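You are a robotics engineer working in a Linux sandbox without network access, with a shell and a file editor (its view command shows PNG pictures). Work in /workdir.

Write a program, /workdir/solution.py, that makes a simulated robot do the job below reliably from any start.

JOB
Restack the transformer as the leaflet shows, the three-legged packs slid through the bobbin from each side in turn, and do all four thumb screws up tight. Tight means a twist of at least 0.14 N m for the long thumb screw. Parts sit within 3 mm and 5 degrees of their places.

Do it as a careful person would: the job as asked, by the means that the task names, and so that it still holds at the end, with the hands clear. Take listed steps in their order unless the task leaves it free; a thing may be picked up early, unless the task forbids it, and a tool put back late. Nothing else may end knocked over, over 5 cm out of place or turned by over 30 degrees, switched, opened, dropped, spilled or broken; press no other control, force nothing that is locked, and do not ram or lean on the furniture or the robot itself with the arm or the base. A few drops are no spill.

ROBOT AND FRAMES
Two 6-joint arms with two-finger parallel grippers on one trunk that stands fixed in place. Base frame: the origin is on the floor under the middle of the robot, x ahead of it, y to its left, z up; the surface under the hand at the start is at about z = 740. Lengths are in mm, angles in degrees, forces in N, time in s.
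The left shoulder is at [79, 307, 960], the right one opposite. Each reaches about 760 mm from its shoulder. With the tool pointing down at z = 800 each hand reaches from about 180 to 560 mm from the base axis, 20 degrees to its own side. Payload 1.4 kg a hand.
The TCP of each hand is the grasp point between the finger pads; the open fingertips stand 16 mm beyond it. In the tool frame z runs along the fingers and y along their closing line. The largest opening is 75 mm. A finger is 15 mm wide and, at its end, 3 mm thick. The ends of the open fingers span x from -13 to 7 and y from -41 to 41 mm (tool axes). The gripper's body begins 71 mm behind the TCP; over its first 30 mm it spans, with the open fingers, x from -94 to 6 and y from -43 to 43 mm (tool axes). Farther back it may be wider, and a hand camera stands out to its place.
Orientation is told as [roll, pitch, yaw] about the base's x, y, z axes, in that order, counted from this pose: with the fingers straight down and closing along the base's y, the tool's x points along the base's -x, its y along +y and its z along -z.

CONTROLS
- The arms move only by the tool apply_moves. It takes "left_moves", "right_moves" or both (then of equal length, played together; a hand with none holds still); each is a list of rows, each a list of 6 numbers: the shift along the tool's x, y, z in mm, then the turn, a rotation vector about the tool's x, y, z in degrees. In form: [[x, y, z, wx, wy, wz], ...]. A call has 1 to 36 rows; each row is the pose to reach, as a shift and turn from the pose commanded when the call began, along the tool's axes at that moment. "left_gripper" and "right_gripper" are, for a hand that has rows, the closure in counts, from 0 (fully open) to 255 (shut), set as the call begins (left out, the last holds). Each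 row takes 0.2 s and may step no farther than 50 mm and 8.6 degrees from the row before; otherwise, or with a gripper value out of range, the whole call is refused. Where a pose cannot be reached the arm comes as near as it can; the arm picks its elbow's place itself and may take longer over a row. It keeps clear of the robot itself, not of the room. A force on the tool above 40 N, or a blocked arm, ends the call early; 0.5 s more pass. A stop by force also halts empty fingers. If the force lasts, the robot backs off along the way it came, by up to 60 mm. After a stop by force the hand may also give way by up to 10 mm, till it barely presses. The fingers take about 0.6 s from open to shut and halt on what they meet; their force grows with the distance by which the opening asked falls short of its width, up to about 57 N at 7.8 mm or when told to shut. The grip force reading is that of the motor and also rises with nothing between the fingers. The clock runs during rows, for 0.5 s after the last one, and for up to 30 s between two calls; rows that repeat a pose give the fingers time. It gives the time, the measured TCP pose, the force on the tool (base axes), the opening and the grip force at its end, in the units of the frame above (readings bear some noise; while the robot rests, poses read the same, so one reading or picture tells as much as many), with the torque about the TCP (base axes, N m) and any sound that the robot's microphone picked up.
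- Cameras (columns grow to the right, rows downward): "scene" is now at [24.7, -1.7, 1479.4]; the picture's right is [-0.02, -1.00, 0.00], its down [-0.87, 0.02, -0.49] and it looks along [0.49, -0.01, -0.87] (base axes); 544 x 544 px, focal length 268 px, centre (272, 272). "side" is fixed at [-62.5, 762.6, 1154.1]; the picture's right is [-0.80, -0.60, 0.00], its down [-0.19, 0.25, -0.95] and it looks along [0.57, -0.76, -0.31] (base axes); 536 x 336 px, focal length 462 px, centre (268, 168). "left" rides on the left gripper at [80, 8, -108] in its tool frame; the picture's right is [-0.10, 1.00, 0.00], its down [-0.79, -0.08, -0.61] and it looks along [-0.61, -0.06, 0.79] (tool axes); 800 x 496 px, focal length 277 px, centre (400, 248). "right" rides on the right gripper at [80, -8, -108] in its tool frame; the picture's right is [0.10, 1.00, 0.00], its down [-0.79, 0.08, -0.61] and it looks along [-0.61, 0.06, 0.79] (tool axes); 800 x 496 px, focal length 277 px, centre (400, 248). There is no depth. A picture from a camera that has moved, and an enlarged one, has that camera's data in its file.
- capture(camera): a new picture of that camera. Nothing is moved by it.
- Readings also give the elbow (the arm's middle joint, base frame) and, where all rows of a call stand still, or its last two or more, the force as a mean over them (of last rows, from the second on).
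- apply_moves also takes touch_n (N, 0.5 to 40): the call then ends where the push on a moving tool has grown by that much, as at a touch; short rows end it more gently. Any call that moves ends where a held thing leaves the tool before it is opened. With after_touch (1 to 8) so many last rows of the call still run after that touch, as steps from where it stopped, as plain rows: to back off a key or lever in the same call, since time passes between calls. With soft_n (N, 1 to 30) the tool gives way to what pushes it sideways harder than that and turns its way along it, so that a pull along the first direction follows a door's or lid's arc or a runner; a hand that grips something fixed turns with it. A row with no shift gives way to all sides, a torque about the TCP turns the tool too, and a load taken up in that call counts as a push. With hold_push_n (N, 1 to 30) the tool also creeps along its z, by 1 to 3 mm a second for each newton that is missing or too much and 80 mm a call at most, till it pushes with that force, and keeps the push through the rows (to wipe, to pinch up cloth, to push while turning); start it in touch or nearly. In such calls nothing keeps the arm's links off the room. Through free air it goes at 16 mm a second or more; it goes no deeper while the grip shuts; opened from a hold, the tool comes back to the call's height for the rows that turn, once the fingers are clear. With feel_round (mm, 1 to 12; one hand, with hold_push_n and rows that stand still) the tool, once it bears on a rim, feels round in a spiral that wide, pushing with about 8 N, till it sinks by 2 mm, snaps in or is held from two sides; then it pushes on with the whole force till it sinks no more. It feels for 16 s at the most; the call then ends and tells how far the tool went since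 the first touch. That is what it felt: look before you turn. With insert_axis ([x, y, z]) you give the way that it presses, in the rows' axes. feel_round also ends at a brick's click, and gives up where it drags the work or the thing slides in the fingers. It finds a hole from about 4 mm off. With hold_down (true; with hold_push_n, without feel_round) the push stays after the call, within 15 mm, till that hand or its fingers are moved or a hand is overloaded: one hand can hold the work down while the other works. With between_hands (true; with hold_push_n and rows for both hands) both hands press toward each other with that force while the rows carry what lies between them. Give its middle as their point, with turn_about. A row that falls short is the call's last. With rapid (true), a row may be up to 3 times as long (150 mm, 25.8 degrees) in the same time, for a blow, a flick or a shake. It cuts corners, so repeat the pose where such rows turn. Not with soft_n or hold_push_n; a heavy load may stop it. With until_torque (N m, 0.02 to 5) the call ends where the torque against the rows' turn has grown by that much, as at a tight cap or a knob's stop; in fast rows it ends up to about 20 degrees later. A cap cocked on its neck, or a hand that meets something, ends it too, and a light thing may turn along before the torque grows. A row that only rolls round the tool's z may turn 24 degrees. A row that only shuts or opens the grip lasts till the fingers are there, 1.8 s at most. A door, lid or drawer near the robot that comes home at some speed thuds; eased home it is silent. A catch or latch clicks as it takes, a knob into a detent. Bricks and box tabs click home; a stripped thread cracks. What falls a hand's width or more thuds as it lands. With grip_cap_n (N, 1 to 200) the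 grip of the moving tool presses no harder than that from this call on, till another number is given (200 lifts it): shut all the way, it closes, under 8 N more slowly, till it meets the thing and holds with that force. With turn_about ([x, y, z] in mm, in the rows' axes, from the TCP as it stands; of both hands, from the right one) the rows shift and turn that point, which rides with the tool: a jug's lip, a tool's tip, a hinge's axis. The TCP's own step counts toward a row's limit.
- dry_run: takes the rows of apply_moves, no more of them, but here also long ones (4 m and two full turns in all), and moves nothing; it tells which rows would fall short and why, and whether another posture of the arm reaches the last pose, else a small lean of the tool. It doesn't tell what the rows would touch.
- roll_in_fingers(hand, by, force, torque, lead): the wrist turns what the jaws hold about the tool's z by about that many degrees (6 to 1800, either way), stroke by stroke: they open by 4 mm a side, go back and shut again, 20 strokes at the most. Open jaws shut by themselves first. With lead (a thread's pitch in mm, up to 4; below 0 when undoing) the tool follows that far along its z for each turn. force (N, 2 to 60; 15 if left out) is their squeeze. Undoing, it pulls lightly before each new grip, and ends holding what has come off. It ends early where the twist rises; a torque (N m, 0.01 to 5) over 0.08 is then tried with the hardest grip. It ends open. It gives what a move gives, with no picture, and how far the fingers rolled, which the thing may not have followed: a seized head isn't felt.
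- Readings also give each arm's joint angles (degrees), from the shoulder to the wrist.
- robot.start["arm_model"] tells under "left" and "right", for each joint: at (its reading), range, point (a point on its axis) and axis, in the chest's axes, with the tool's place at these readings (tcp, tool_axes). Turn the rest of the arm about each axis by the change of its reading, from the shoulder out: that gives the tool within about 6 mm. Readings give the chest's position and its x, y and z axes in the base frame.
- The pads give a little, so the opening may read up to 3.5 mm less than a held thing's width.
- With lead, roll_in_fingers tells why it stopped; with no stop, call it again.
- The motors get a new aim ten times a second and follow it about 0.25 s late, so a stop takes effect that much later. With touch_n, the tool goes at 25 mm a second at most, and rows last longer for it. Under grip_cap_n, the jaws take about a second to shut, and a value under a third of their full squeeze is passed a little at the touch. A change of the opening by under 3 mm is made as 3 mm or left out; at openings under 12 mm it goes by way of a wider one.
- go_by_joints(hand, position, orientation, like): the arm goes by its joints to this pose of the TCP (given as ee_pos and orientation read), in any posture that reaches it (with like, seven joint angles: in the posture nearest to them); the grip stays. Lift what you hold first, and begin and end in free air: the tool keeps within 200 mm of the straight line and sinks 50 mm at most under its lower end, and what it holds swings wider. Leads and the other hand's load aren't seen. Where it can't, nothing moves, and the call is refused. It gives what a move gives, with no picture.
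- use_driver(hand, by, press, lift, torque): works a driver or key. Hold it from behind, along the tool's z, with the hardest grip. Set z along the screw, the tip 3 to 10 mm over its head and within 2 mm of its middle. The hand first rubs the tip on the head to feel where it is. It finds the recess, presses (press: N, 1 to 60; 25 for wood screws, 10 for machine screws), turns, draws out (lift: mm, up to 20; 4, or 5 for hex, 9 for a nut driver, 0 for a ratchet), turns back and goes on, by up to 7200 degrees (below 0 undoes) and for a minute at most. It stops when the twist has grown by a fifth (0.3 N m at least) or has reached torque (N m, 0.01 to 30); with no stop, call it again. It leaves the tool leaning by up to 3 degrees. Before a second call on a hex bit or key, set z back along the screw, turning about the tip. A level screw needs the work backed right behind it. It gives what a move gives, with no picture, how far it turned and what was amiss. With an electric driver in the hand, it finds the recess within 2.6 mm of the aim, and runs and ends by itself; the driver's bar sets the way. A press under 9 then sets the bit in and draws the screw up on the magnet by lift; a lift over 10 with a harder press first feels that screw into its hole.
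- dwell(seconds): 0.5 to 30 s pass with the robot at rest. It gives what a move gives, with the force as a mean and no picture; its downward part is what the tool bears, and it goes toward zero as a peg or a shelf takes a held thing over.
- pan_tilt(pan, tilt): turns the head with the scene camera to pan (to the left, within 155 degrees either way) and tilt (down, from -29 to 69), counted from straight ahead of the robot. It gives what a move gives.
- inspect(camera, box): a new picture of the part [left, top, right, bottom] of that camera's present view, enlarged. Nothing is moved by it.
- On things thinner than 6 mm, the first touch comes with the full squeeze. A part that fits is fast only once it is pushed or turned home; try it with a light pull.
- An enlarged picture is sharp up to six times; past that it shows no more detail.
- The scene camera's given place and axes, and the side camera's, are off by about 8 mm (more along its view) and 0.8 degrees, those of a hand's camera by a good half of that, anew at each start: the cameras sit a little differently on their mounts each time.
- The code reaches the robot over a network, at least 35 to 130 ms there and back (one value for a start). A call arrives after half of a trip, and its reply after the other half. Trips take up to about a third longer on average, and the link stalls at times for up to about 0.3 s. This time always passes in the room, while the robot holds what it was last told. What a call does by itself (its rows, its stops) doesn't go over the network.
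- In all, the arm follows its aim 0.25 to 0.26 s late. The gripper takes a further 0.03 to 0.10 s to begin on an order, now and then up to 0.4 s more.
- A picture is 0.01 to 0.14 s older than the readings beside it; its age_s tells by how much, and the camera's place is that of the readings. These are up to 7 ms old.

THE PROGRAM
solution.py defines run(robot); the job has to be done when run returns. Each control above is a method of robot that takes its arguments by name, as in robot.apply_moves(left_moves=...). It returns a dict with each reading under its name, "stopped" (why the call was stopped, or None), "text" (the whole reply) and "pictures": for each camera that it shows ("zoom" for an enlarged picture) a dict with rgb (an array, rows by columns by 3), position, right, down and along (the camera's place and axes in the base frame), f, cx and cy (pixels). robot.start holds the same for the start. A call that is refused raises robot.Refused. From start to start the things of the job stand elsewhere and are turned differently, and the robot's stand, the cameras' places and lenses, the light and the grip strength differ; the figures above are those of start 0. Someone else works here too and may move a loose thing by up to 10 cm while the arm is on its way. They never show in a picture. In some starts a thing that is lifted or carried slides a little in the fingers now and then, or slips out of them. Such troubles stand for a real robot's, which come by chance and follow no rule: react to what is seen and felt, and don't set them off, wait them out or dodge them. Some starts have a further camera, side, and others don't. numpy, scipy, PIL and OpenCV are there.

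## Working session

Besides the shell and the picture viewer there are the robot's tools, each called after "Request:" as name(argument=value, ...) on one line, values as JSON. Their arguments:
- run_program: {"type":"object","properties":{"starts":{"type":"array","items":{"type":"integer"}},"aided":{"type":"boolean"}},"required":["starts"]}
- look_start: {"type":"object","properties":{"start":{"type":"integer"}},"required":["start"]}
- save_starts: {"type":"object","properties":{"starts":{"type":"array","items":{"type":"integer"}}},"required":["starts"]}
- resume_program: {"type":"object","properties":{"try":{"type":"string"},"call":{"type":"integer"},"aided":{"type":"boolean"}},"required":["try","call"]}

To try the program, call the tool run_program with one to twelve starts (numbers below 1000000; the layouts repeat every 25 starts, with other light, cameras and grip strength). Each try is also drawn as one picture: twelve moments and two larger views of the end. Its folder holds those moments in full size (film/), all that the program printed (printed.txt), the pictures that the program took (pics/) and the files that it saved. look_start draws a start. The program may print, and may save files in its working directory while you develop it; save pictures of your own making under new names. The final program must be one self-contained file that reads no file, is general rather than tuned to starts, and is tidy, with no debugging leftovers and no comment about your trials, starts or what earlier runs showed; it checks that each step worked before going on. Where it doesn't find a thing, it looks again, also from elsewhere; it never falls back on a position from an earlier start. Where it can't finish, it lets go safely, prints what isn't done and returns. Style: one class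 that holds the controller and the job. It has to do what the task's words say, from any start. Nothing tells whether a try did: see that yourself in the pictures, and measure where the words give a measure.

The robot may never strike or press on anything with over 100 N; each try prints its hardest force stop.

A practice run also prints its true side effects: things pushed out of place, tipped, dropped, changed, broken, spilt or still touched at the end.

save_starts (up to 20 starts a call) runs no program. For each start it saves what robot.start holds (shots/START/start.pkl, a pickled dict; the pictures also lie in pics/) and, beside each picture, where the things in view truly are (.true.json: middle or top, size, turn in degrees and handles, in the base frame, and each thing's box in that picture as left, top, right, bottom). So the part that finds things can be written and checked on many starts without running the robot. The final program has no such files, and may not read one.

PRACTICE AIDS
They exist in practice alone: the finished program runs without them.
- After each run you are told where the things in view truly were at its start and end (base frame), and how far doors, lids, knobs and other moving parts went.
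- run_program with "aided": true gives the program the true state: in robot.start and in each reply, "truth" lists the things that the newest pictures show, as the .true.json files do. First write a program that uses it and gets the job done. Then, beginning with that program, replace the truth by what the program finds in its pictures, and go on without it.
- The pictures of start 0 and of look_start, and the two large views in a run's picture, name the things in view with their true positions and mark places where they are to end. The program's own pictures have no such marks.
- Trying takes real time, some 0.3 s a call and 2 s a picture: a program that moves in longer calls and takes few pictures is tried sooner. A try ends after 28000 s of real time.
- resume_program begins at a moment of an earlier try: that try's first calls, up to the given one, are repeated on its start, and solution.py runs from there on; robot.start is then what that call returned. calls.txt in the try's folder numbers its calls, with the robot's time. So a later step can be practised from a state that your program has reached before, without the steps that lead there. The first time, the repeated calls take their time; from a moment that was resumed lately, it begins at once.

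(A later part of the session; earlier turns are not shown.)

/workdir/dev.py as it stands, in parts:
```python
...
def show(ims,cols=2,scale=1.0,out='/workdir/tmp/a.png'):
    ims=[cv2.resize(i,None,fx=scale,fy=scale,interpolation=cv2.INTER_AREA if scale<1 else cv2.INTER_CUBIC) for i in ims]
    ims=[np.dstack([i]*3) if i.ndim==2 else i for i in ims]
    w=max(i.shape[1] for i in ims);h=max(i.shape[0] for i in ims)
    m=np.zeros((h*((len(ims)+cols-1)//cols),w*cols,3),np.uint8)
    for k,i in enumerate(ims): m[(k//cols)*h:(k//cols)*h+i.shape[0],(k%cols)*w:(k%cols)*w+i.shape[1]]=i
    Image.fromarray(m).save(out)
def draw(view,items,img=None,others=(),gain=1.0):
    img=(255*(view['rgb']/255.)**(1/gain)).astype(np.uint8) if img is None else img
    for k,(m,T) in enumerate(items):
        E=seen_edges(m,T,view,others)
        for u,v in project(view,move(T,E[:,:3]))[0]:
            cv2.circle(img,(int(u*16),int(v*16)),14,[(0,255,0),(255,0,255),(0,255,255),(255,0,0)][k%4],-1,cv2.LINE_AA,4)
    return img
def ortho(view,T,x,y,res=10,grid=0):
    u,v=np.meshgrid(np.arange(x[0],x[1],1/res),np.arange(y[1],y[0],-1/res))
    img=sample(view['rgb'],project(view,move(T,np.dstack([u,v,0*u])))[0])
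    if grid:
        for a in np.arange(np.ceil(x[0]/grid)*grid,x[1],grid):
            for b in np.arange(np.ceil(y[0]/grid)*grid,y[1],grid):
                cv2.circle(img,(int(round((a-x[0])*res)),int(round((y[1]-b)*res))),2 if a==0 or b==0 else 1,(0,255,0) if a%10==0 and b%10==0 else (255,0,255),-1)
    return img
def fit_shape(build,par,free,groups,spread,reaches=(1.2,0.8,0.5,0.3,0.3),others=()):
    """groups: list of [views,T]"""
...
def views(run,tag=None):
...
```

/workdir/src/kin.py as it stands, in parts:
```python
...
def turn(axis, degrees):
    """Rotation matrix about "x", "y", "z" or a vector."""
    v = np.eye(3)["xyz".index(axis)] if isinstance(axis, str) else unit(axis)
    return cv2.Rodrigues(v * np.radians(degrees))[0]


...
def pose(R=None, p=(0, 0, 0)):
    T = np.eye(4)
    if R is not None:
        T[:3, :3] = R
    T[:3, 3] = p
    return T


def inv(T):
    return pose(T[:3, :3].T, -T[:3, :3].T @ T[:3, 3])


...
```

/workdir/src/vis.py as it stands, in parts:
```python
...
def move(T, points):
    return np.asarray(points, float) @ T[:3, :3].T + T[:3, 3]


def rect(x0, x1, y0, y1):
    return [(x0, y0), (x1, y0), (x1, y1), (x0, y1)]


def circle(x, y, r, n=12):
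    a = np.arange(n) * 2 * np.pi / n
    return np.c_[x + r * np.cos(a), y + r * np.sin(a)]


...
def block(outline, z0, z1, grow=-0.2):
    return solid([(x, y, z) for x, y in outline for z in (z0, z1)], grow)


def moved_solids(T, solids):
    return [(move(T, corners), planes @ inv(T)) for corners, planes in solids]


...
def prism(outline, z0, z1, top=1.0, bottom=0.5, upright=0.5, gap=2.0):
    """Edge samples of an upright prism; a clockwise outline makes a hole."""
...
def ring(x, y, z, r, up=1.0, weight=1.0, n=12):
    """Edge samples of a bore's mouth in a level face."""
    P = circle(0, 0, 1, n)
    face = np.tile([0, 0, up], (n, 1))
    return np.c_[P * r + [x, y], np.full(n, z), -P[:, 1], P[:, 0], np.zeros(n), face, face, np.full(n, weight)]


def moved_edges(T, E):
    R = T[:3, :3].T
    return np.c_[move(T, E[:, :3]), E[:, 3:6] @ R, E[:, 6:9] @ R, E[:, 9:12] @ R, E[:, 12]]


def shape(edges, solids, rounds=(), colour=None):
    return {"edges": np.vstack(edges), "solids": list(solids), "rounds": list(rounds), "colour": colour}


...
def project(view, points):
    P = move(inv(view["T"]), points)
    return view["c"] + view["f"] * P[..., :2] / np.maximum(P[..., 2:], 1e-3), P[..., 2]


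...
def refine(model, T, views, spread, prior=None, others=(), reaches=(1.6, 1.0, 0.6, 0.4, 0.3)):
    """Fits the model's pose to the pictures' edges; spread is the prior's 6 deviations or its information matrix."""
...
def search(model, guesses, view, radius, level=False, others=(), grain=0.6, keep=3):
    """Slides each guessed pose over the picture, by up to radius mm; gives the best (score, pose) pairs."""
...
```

View /workdir/tmp/a.png

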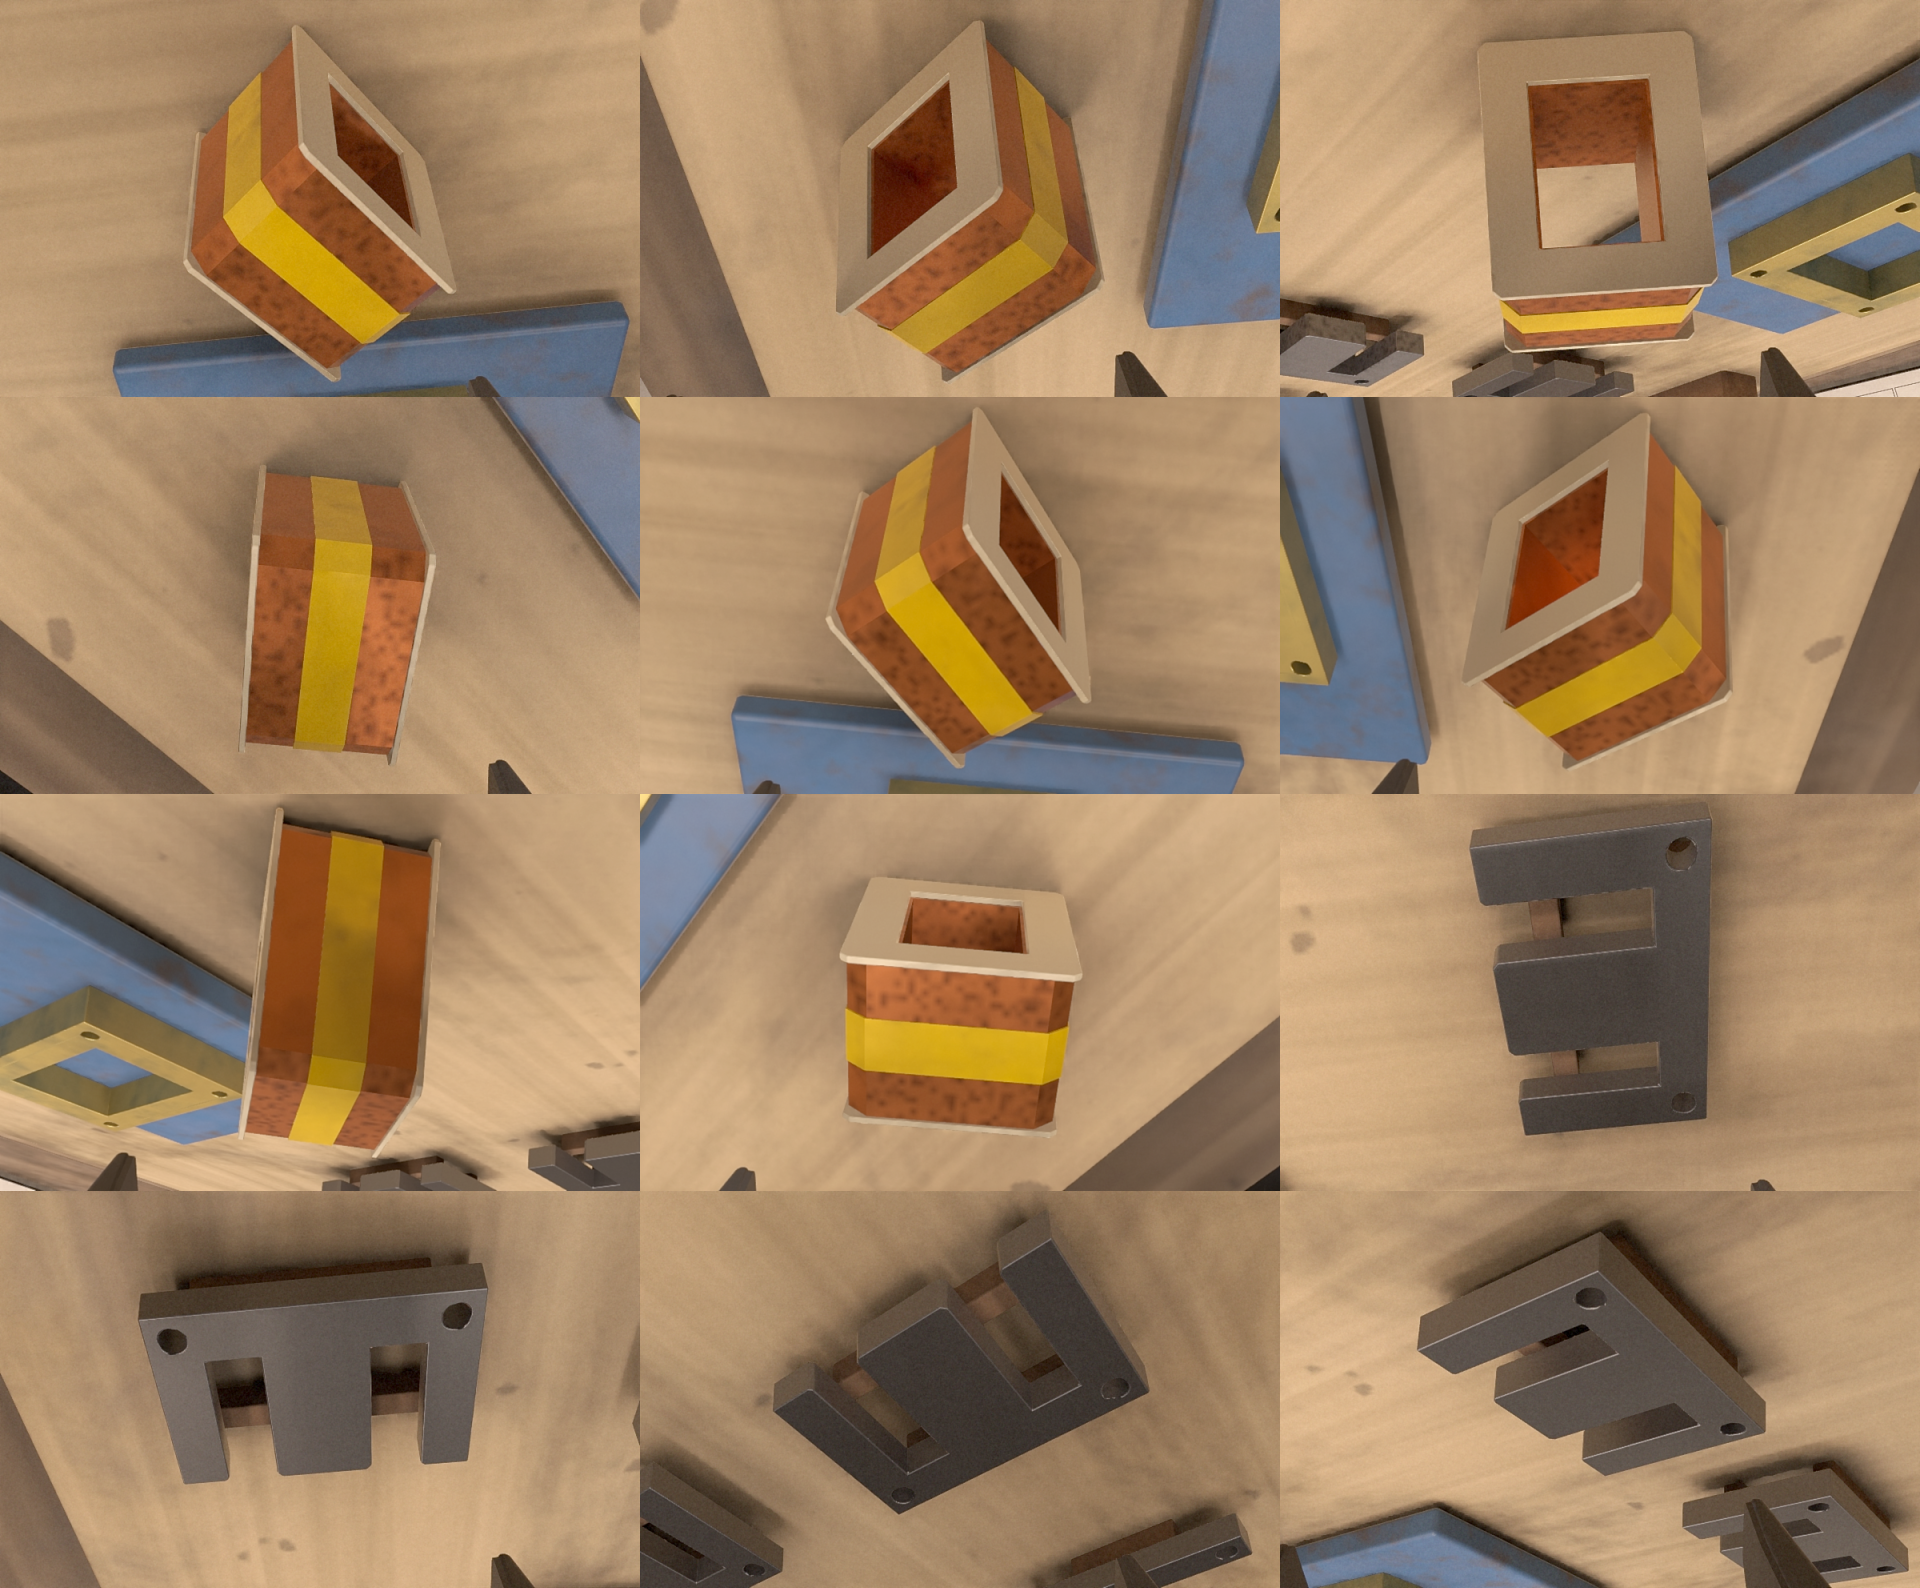

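View /workdir/tmp/b.png

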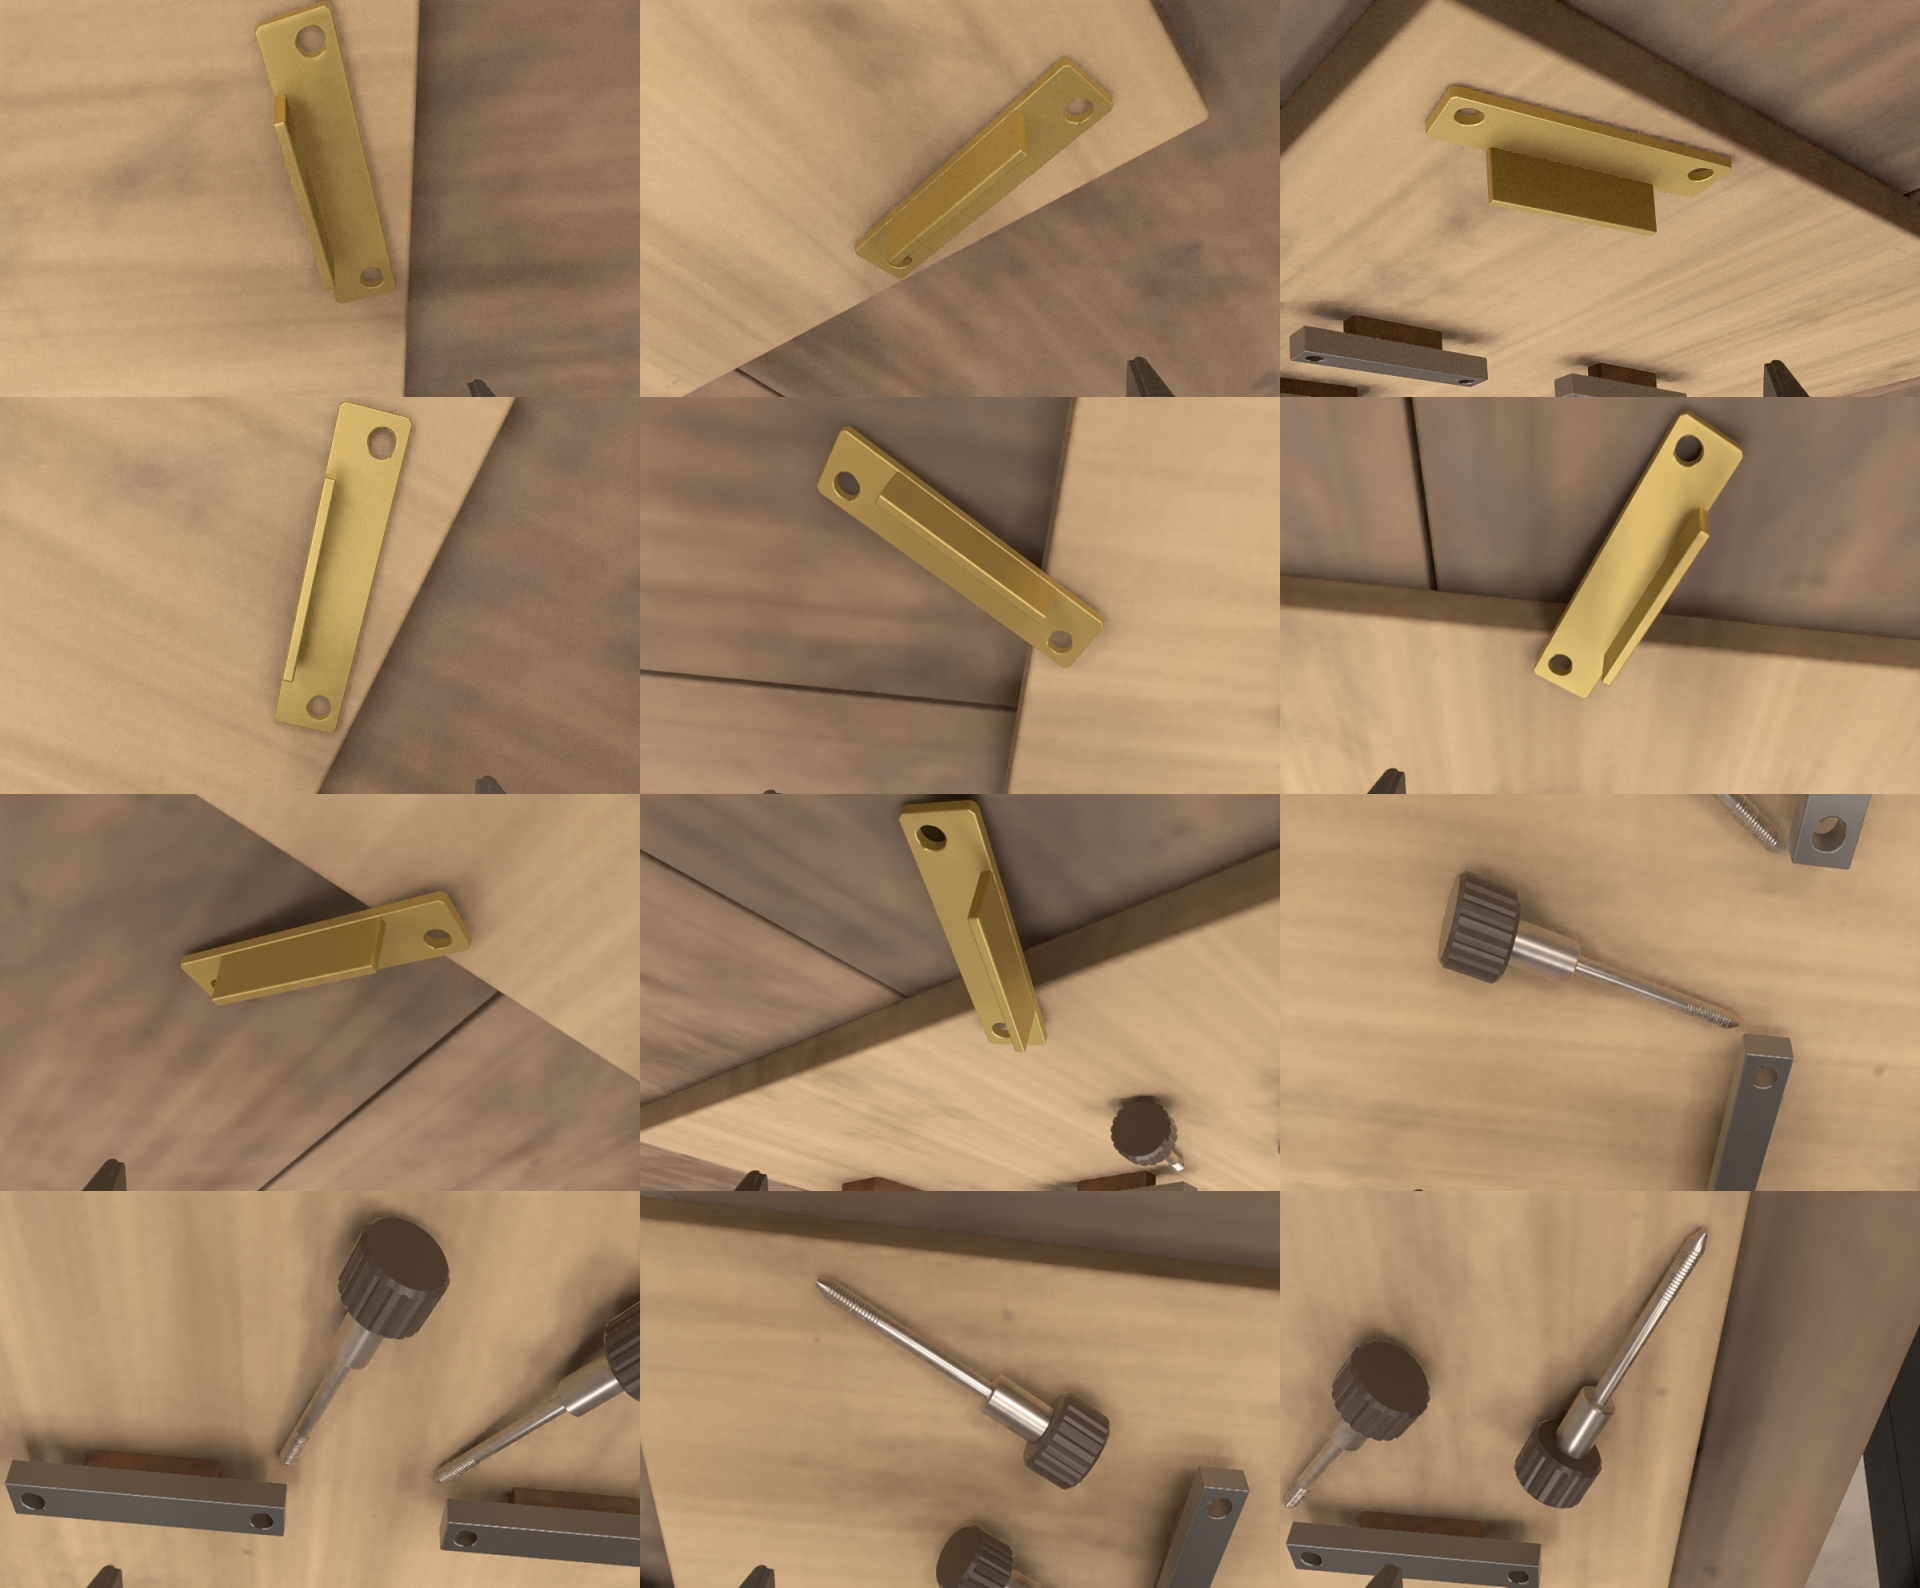

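```bash
cd /workdir && cat > t5.py <<'EOF'
from dev import *
def e_shape(W=33.,H=22.,t=4.,a=22.,b=11.,y0=11.,r=2.75,hx=27.5,hy=16.5,c=1.0,L=22.):
    out=[(-W,-H),(-a,-H),(-a,y0),(-b,y0),(-b,-L+c),(-b+c,-L),(b-c,-L),(b,-L+c),(b,y0),(a,y0),(a,-H),(W,-H),(W,H),(-W,H)]
    return shape([prism(out,-t,t),ring(hx,hy,t,r),ring(-hx,hy,t,r)],[block(q,-t,t) for q in (rect(-W,W,y0,H),rect(-W,-a,-H,H),rect(a,W,-H,H),rect(-b,b,-L,H))])
def i_shape(W=33.,H=5.5,t=4.,r=2.75,hx=27.5):
    return shape([prism(rect(-W,W,-H,H),-t,t),ring(hx,0,t,r),ring(-hx,0,t,r)],[block(rect(-W,W,-H,H),-t,t)])
LIE=pose(turn('x',90))
def bob_shape(W=21.5,H=27.,L=16.,t=1.2,a=11.5,b=16.5,w=20.3,h=25.8,c=3.,s=5.5):
    oct_=[(w-c,-h),(w,-h+c),(w,h-c),(w-c,h),(-w+c,h),(-w,h-c),(-w,-h+c),(-w+c,-h)]
    E=[prism(rect(-W,W,-H,H),L-t,L,1,.5,0),prism(rect(-W,W,-H,H),-L,-L+t,.5,1,0),prism(rect(-a,a,-b,b)[::-1],-L,L,1,1,0)]
    band=prism(oct_,-s,s,1,1,0); band[:,9:12]=band[:,6:9]; E.append(band)
    S=[block(q,z0,z1) for z0,z1,X,Y in ((L-t,L,W,H),(-L,-L+t,W,H),(-L,L,w-1,h-1)) for q in (rect(-X,-a,-Y,Y),rect(a,X,-Y,Y),rect(-X,X,b,Y),rect(-X,X,-Y,-b))]
    return shape([moved_edges(LIE,np.vstack(E))],moved_solids(LIE,S))
def br_shape(W=33.,y0=-5.5,y1=9.5,t=2.,F=20.,f0=7.5,H=14.,r=2.9,hx=27.5):
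    return shape([prism(rect(-W,W,y0,y1),0,t,1,.7,0),prism(rect(-F,F,f0,y1),t,H,1,0,1),ring(hx,0,t,r),ring(-hx,0,t,r)],[block(rect(-W,W,y0,y1),0,t),block(rect(-F,F,f0,y1),0,H)])
def rim(z,r,up,weight=1.,n=20):
    E=ring(0,0,z,r,up,weight,n); E[:,9:12]=np.c_[E[:,:2]/r,np.zeros(n)]; return E
def sc_shape(R=9.,h=6.,rc=4.,zc=-20.,rs=1.6,zt=-57.,tip=-60.):
    return shape([rim(h,R-.6,1),rim(-h,R-.6,-1,.6),rim(zc,rc,-1,.6,10)],[block(circle(0,0,R-.8),-h,h),block(circle(0,0,rc-.2),zc,-h)],[(R,-h+.6,h-.6,1.),(rc,zc,-h,1.),(rs,zt,zc,.7)])
if __name__=='__main__':
    import inspect as ins
    dflt=lambda f:{k:p.default for k,p in ins.signature(f).parameters.items()}
    allV=[(r,v) for r in ('007_start4','007_start8') for v in views(r,'part')]
    def groups(name,build,guess,level=False):
        M=build();G=[]
        for r,v in allV:
            if name in v['tag']:
                gs=guess(v)
                c=search(M,gs,v,14,keep=4)
                if not c: continue
                f=max([refine(M,T,[v],[8,8,8,8,8,8],reaches=(2,1.5,1,.6,.4)) for s,T in c],key=lambda f:f['match'])
                if f['match']>.42: G.append([[v],f['T']])
                print(r[-1],v['n'],round(f['match'],2),end=' | ')
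        print()
        return G
    def rz(v,angles,off=(0,0,0)): return [pose(turn('z',v['truth']['yaw']+a+d),v['X']+turn('z',v['truth']['yaw']+a)@off) for a in angles for d in (-4,0,4)]
    ims=[]
    for name,b,gs in (('three',e_shape,lambda v:rz(v,(90,270))),('straigh',i_shape,lambda v:rz(v,(90,))),('bobbin',bob_shape,lambda v:rz(v,(90,))),
        ('clamp',br_shape,lambda v:[T@pose(turn('y',k*v['truth']['tilt'])) for T in rz(v,(90,270),(0,-2,-7)) for k in (-1,1)]),
        ('thumb',sc_shape,lambda v:[pose(turn('z',a)@turn('y',83),v['X']+turn('z',a)@turn('y',83)@[0,0,27]) for a in range(0,360,6)])):
        G=groups(name,b,gs); par=dflt(b)
        free=[k for k in par if k not in {'three':('W',),'straigh':('W',),'bobbin':('W',),'clamp':('W',),'thumb':('zt','tip')}[name]]
        par=fit_shape(b,par,free,G,[8]*6)
        for g in G[:1]+G[len(G)//2:][:1]+G[-1:]: ims.append(draw(g[0][0],[(b(**par),g[1])],gain=1.4))
        print(np.array([g[1][:3,3]-g[0][0]['X'] for g in G]).T)
    show(ims,3,.7)
EOF
python3 t5.py
```

```text
4 18 0.63 | 4 19 0.65 | 4 20 0.6 | 4 21 0.7 | 4 39 0.62 | 4 40 0.59 | 4 41 0.63 | 4 42 0.7 | 8 18 0.64 | 8 19 0.66 | 8 20 0.62 | 8 21 0.71 | 8 36 0.62 | 8 37 0.62 | 8 38 0.62 | 8 39 0.71 | 
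{'H': 22.0, 't': 4.0, 'a': 22.0, 'b': 11.0, 'y0': 11.0, 'r': 2.75, 'hx': 27.5, 'hy': 16.5, 'c': 1.0, 'L': 22.0} match 0.59
[[ 0.54 -0.99  0.61 -0.57 -0.95 -0.77 -1.23 -0.31  0.34 -1.11 -1.09 -3.66  0.65  1.25 -0.31  0.94]
 [ 0.17  0.67 -0.06 -0.14 -1.85 -1.3  -0.37  0.43  1.09  1.05  1.78  1.36 -2.18 -2.09 -1.65 -1.43]
 [-2.63 -1.93 -1.68 -3.49 -1.34 -2.34 -1.53 -4.19 -2.82 -2.32 -1.96 -6.72 -0.88 -1.04 -0.99 -3.18]]
4 14 0.68 | 4 15 0.73 | 4 16 0.68 | 4 17 0.75 | 4 43 0.65 | 4 44 0.72 | 4 45 0.69 | 4 46 0.74 | 8 14 0.64 | 8 15 0.7 | 8 16 0.69 | 8 17 0.78 | 8 40 0.64 | 8 41 0.73 | 8 42 0.69 | 8 43 0.72 | 
{'H': 5.24, 't': 3.85, 'r': 2.74, 'hx': 27.59} match 0.773
[[-0.16 -2.26  0.26 -1.34 -2.41 -1.62 -0.93 -0.85 -0.61 -2.11 -0.74 -0.75  2.71  1.78  1.36  2.51]
 [ 1.56  2.63  1.31  2.25 -1.43 -1.53 -0.08  0.18  2.06  1.28  0.87  1.06 -2.68 -2.24 -1.7  -1.96]
 [-2.2  -2.38 -1.45 -4.09 -1.83 -3.32 -2.15 -5.35 -1.19 -2.02 -1.82 -4.17 -1.18 -1.86 -1.76 -3.2 ]]
4 10 0.46 | 4 11 0.41 | 4 12 0.57 | 4 13 0.51 | 4 35 0.45 | 4 36 0.41 | 4 37 0.41 | 4 38 0.55 | 8 10 0.54 | 8 11 0.45 | 8 12 0.54 | 8 13 0.46 | 
{'H': 26.97, 'L': 16.09, 't': 1.19, 'a': 11.87, 'b': 17.28, 'w': 21.03, 'h': 26.49, 'c': 3.99, 's': 5.11} match 0.628
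[[ 0.71 -0.53 -1.27 -1.74 -0.17  0.8   0.38  0.28  0.69]
 [-1.39 -2.57 -2.05  1.33  0.97 -0.54 -0.46 -0.17  0.01]
 [ 0.13 -0.93  0.54 -0.11  0.84 -0.77 -0.3  -0.56 -2.45]]
4 22 0.51 | 4 23 0.55 | 4 24 0.62 | 4 25 0.64 | 4 47 0.67 | 4 48 0.58 | 4 49 0.49 | 4 50 0.48 | 8 22 0.6 | 8 23 0.49 | 8 24 0.6 | 8 25 0.58 | 8 44 0.38 | 8 45 0.16 | 8 46 0.12 | 8 47 0.14 | 
{'y0': -4.94, 'y1': 9.75, 't': 2.13, 'F': 20.79, 'f0': 7.72, 'H': 13.82, 'r': 2.84, 'hx': 27.63} match 0.572
[[ -1.16  -2.54  -4.28  -3.53  -2.58  -2.96   0.72  -5.99   1.44  -0.23   0.52   1.16]
 [  5.     4.33   3.09   4.6   -0.81   0.13  -1.79  -4.04   0.95  -1.62   0.96  -0.21]
 [-11.11  -7.22 -11.61 -10.    -9.94 -11.39 -12.66  -9.97  -5.89  -4.79  -8.61  -8.23]]
4 51 0.47 | 4 52 0.52 | 4 53 0.43 | 4 54 0.64 | 4 55 0.55 | 4 56 0.37 | 4 57 0.44 | 8 26 0.34 | 8 48 0.26 | 8 49 0.24 | 8 50 0.5 | 8 51 0.46 | 8 52 0.46 | 
{'R': 8.92, 'h': 5.9, 'rc': 4.24, 'zc': -19.76, 'rs': 1.62} match 0.489
[[-11.53 -11.41   8.37   9.07   0.35 -17.91  19.96  -5.17  -5.11]
 [-25.65 -26.74  23.35  22.24 -24.74 -24.38 -23.68 -26.91 -27.55]
 [  0.35  -0.24   1.04  -0.53   0.32   1.99  -5.03   2.65   3.6 ]]
```

View /workdir/tmp/a.png

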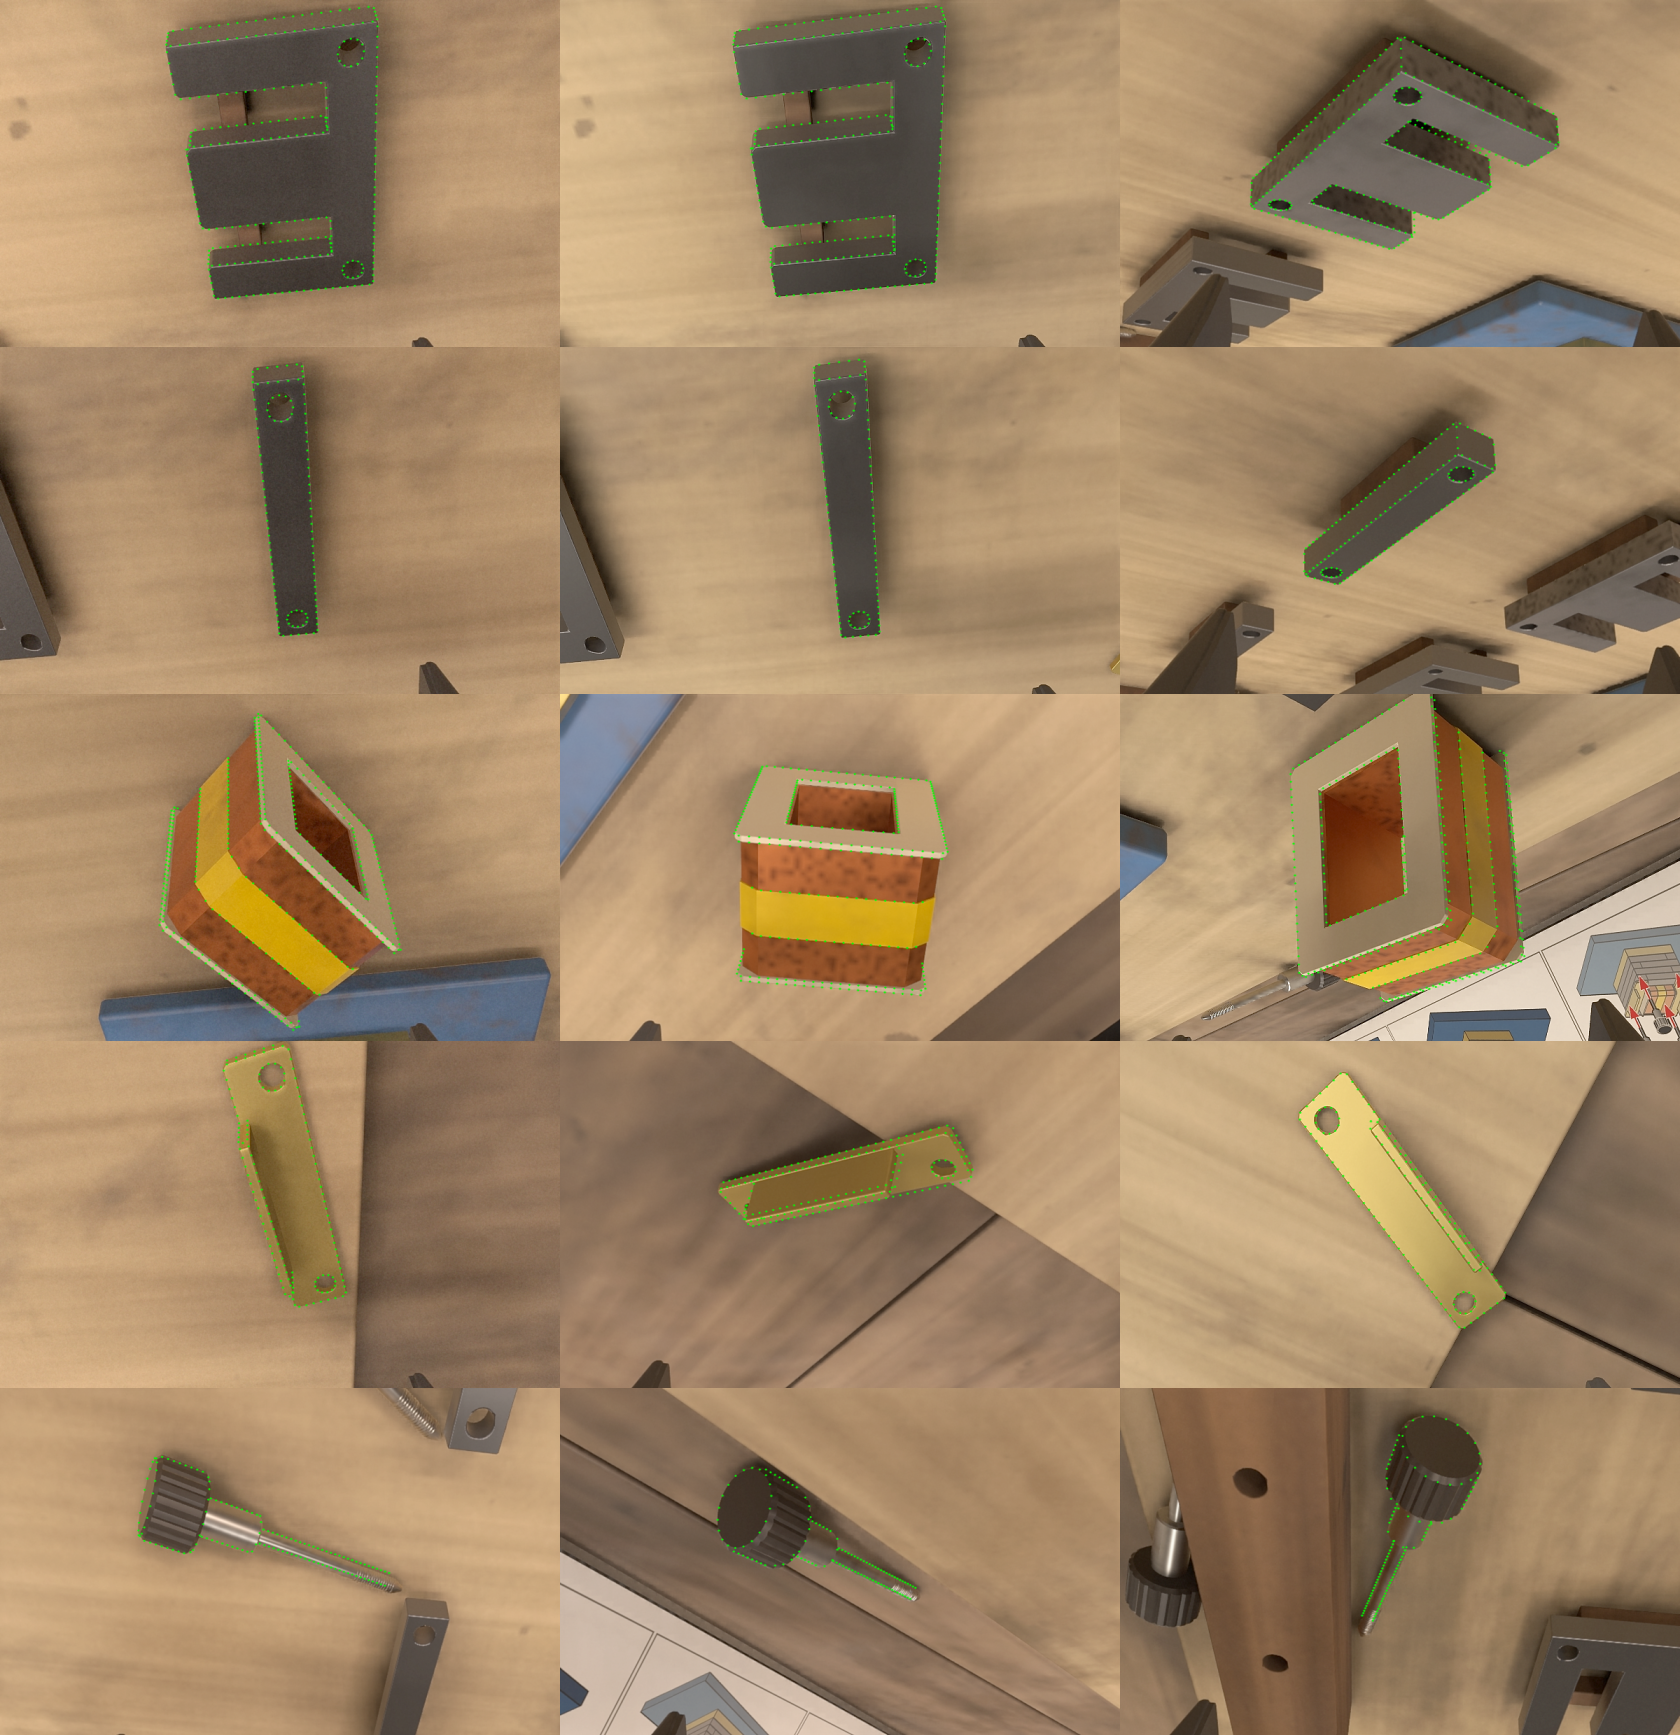

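```bash
cd /workdir && cat > t6.py <<'EOF'
from dev import *
V=views('007_start4','finger')+views('007_start8','finger')
ims=[]
for v in V[:5]:
    img=(255*(v['rgb']/255.)**(1/1.8)).astype(np.uint8)
    T=v['tools']['left']
    for p,c in (((0,0,0),(255,0,0)),((10,0,0),(255,255,0)),((0,0,16),(0,255,0)),((0,37.5,0),(0,255,255)),((0,-37.5,0),(0,255,255))):
        u=project(v,move(T,p))[0]; cv2.circle(img,tuple(int(x) for x in u),3,c,-1)
    ims.append(img); print(v['reply']['left_opening'],move(inv(T),v['T'][:3,3]))
v=views('007_start4','part long')[3]
ims.append(cv2.resize((255*(v['rgb']/255.)**(1/1.3)).astype(np.uint8)[90:214,200:400],None,fx=4,fy=4,interpolation=cv2.INTER_CUBIC)); print(v['f']/project(v,v['X'])[1])
show(ims,2,1)
EOF
python3 t6.py
```

```text
74.9 [   5.94 -219.41 -116.61]
74.9 [ -93.21 -211.39 -110.88]
0.0 [ -94.7  -210.85 -111.59]
18.0 [ -94.99 -210.52 -111.38]
74.9 [ -94.53 -210.73 -111.47]
5.895916913277417
```

View /workdir/tmp/a.png

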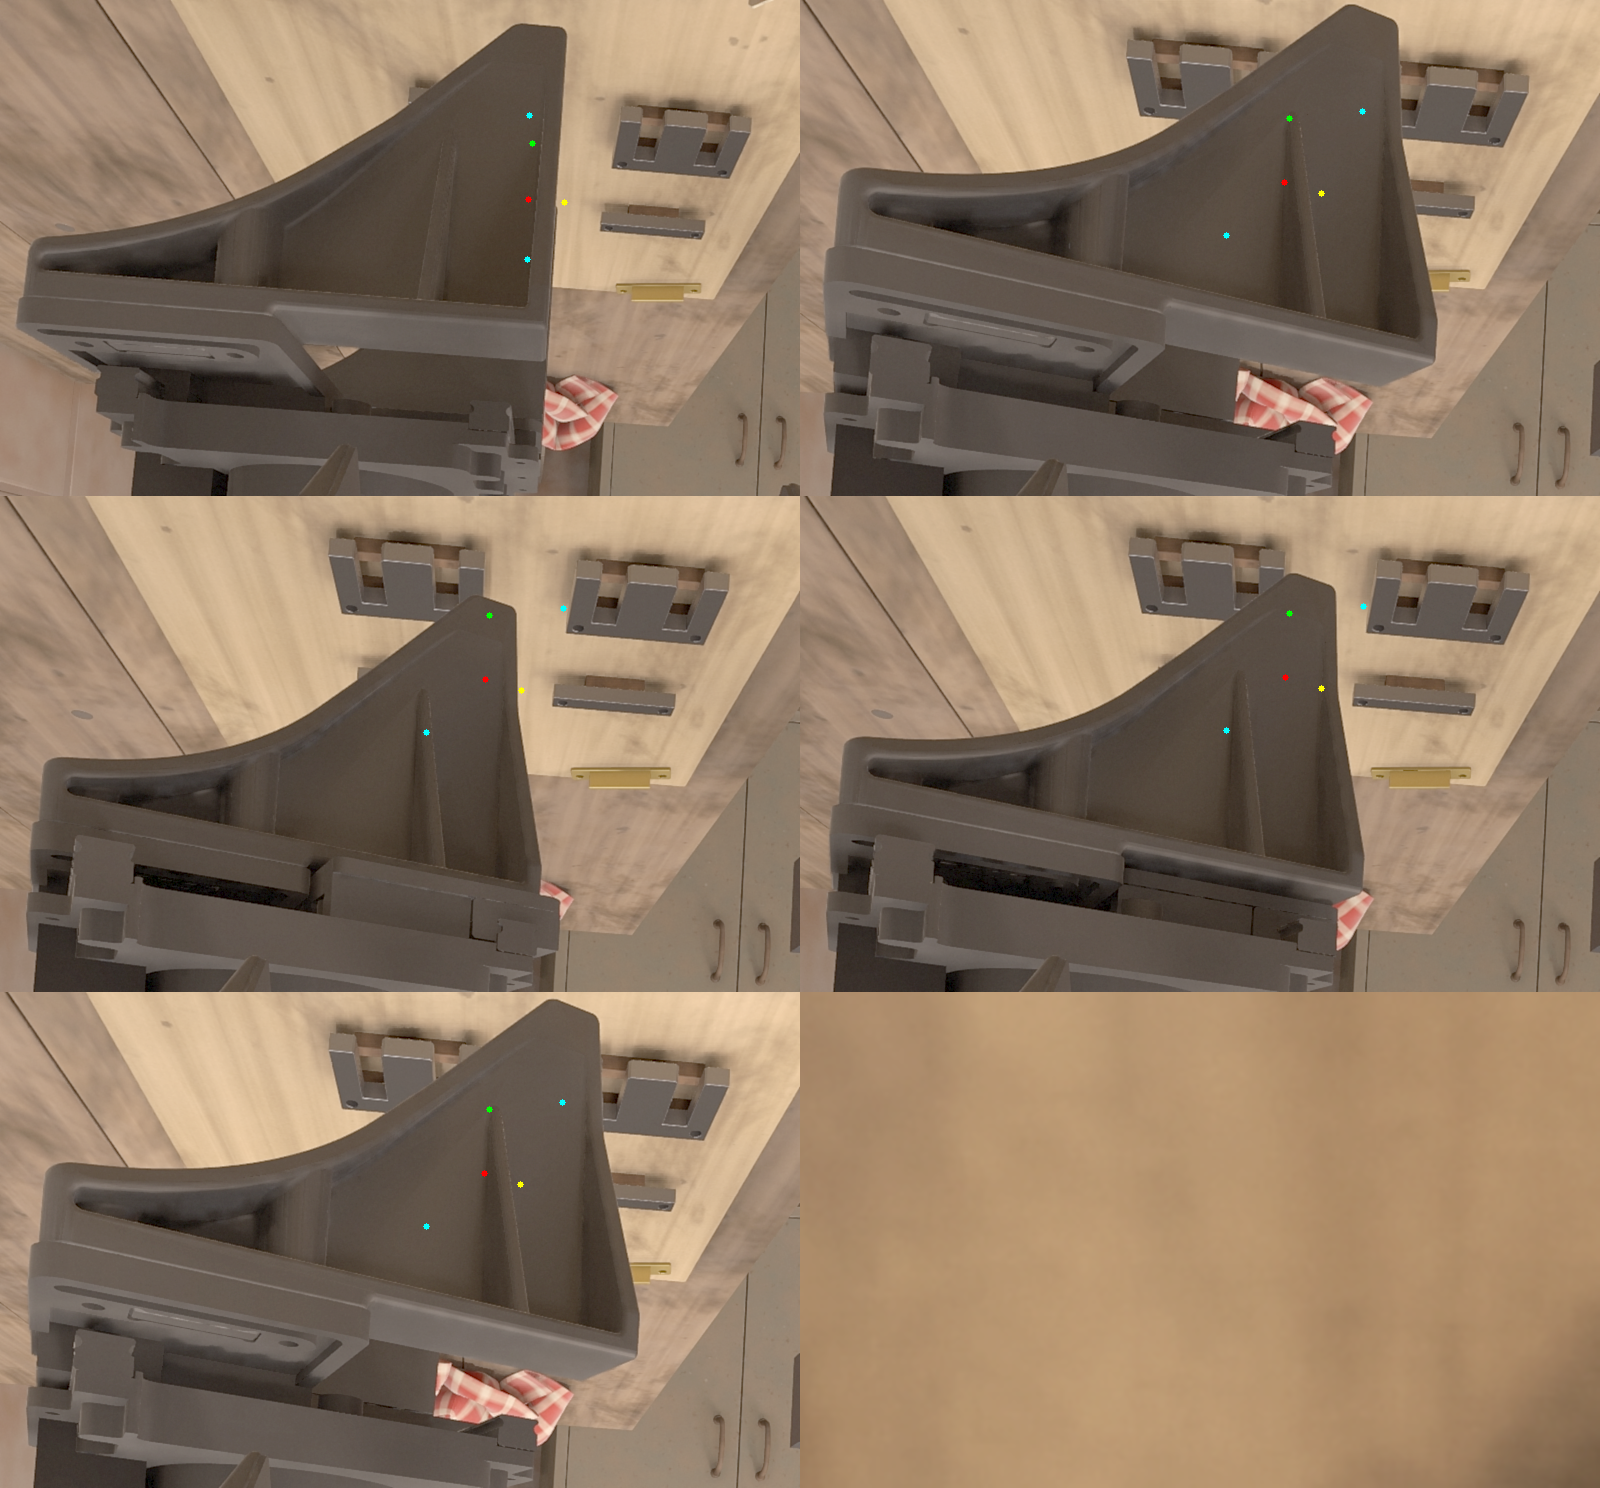

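```bash
cd /workdir && cat > t6.py <<'EOF'
from dev import *
V=views('007_start4','finger')
ims=[]
P=np.array([[1,0,0,0],[0,0,-1,0],[0,1,0,0],[0,0,0,1.]])
for v,y in ((V[0],-39),(V[2],-1.5)):
    v['rgb']=(255*(v['rgb']/255.)**(1/1.8)).astype(np.uint8)
    ims.append(ortho(v,v['tools']['left']@pose(None,(0,y,0))@P,(-110,20),(-70,25),6,5))
show(ims,2,1)
ims=[]
for v in views('007_start4','part long')[:4]:
    ims.append((255*(v['rgb']/255.)**(1/1.3)).astype(np.uint8))
v=views('007_start4','part long')[0]
show([cv2.resize(ims[0][200:324,420:620],None,fx=5,fy=5,interpolation=cv2.INTER_CUBIC)],out='tmp/b.png',cols=1); print(v['f']/project(v,v['X'])[1])
EOF
python3 t6.py
```

```text
5.895118237416356
```

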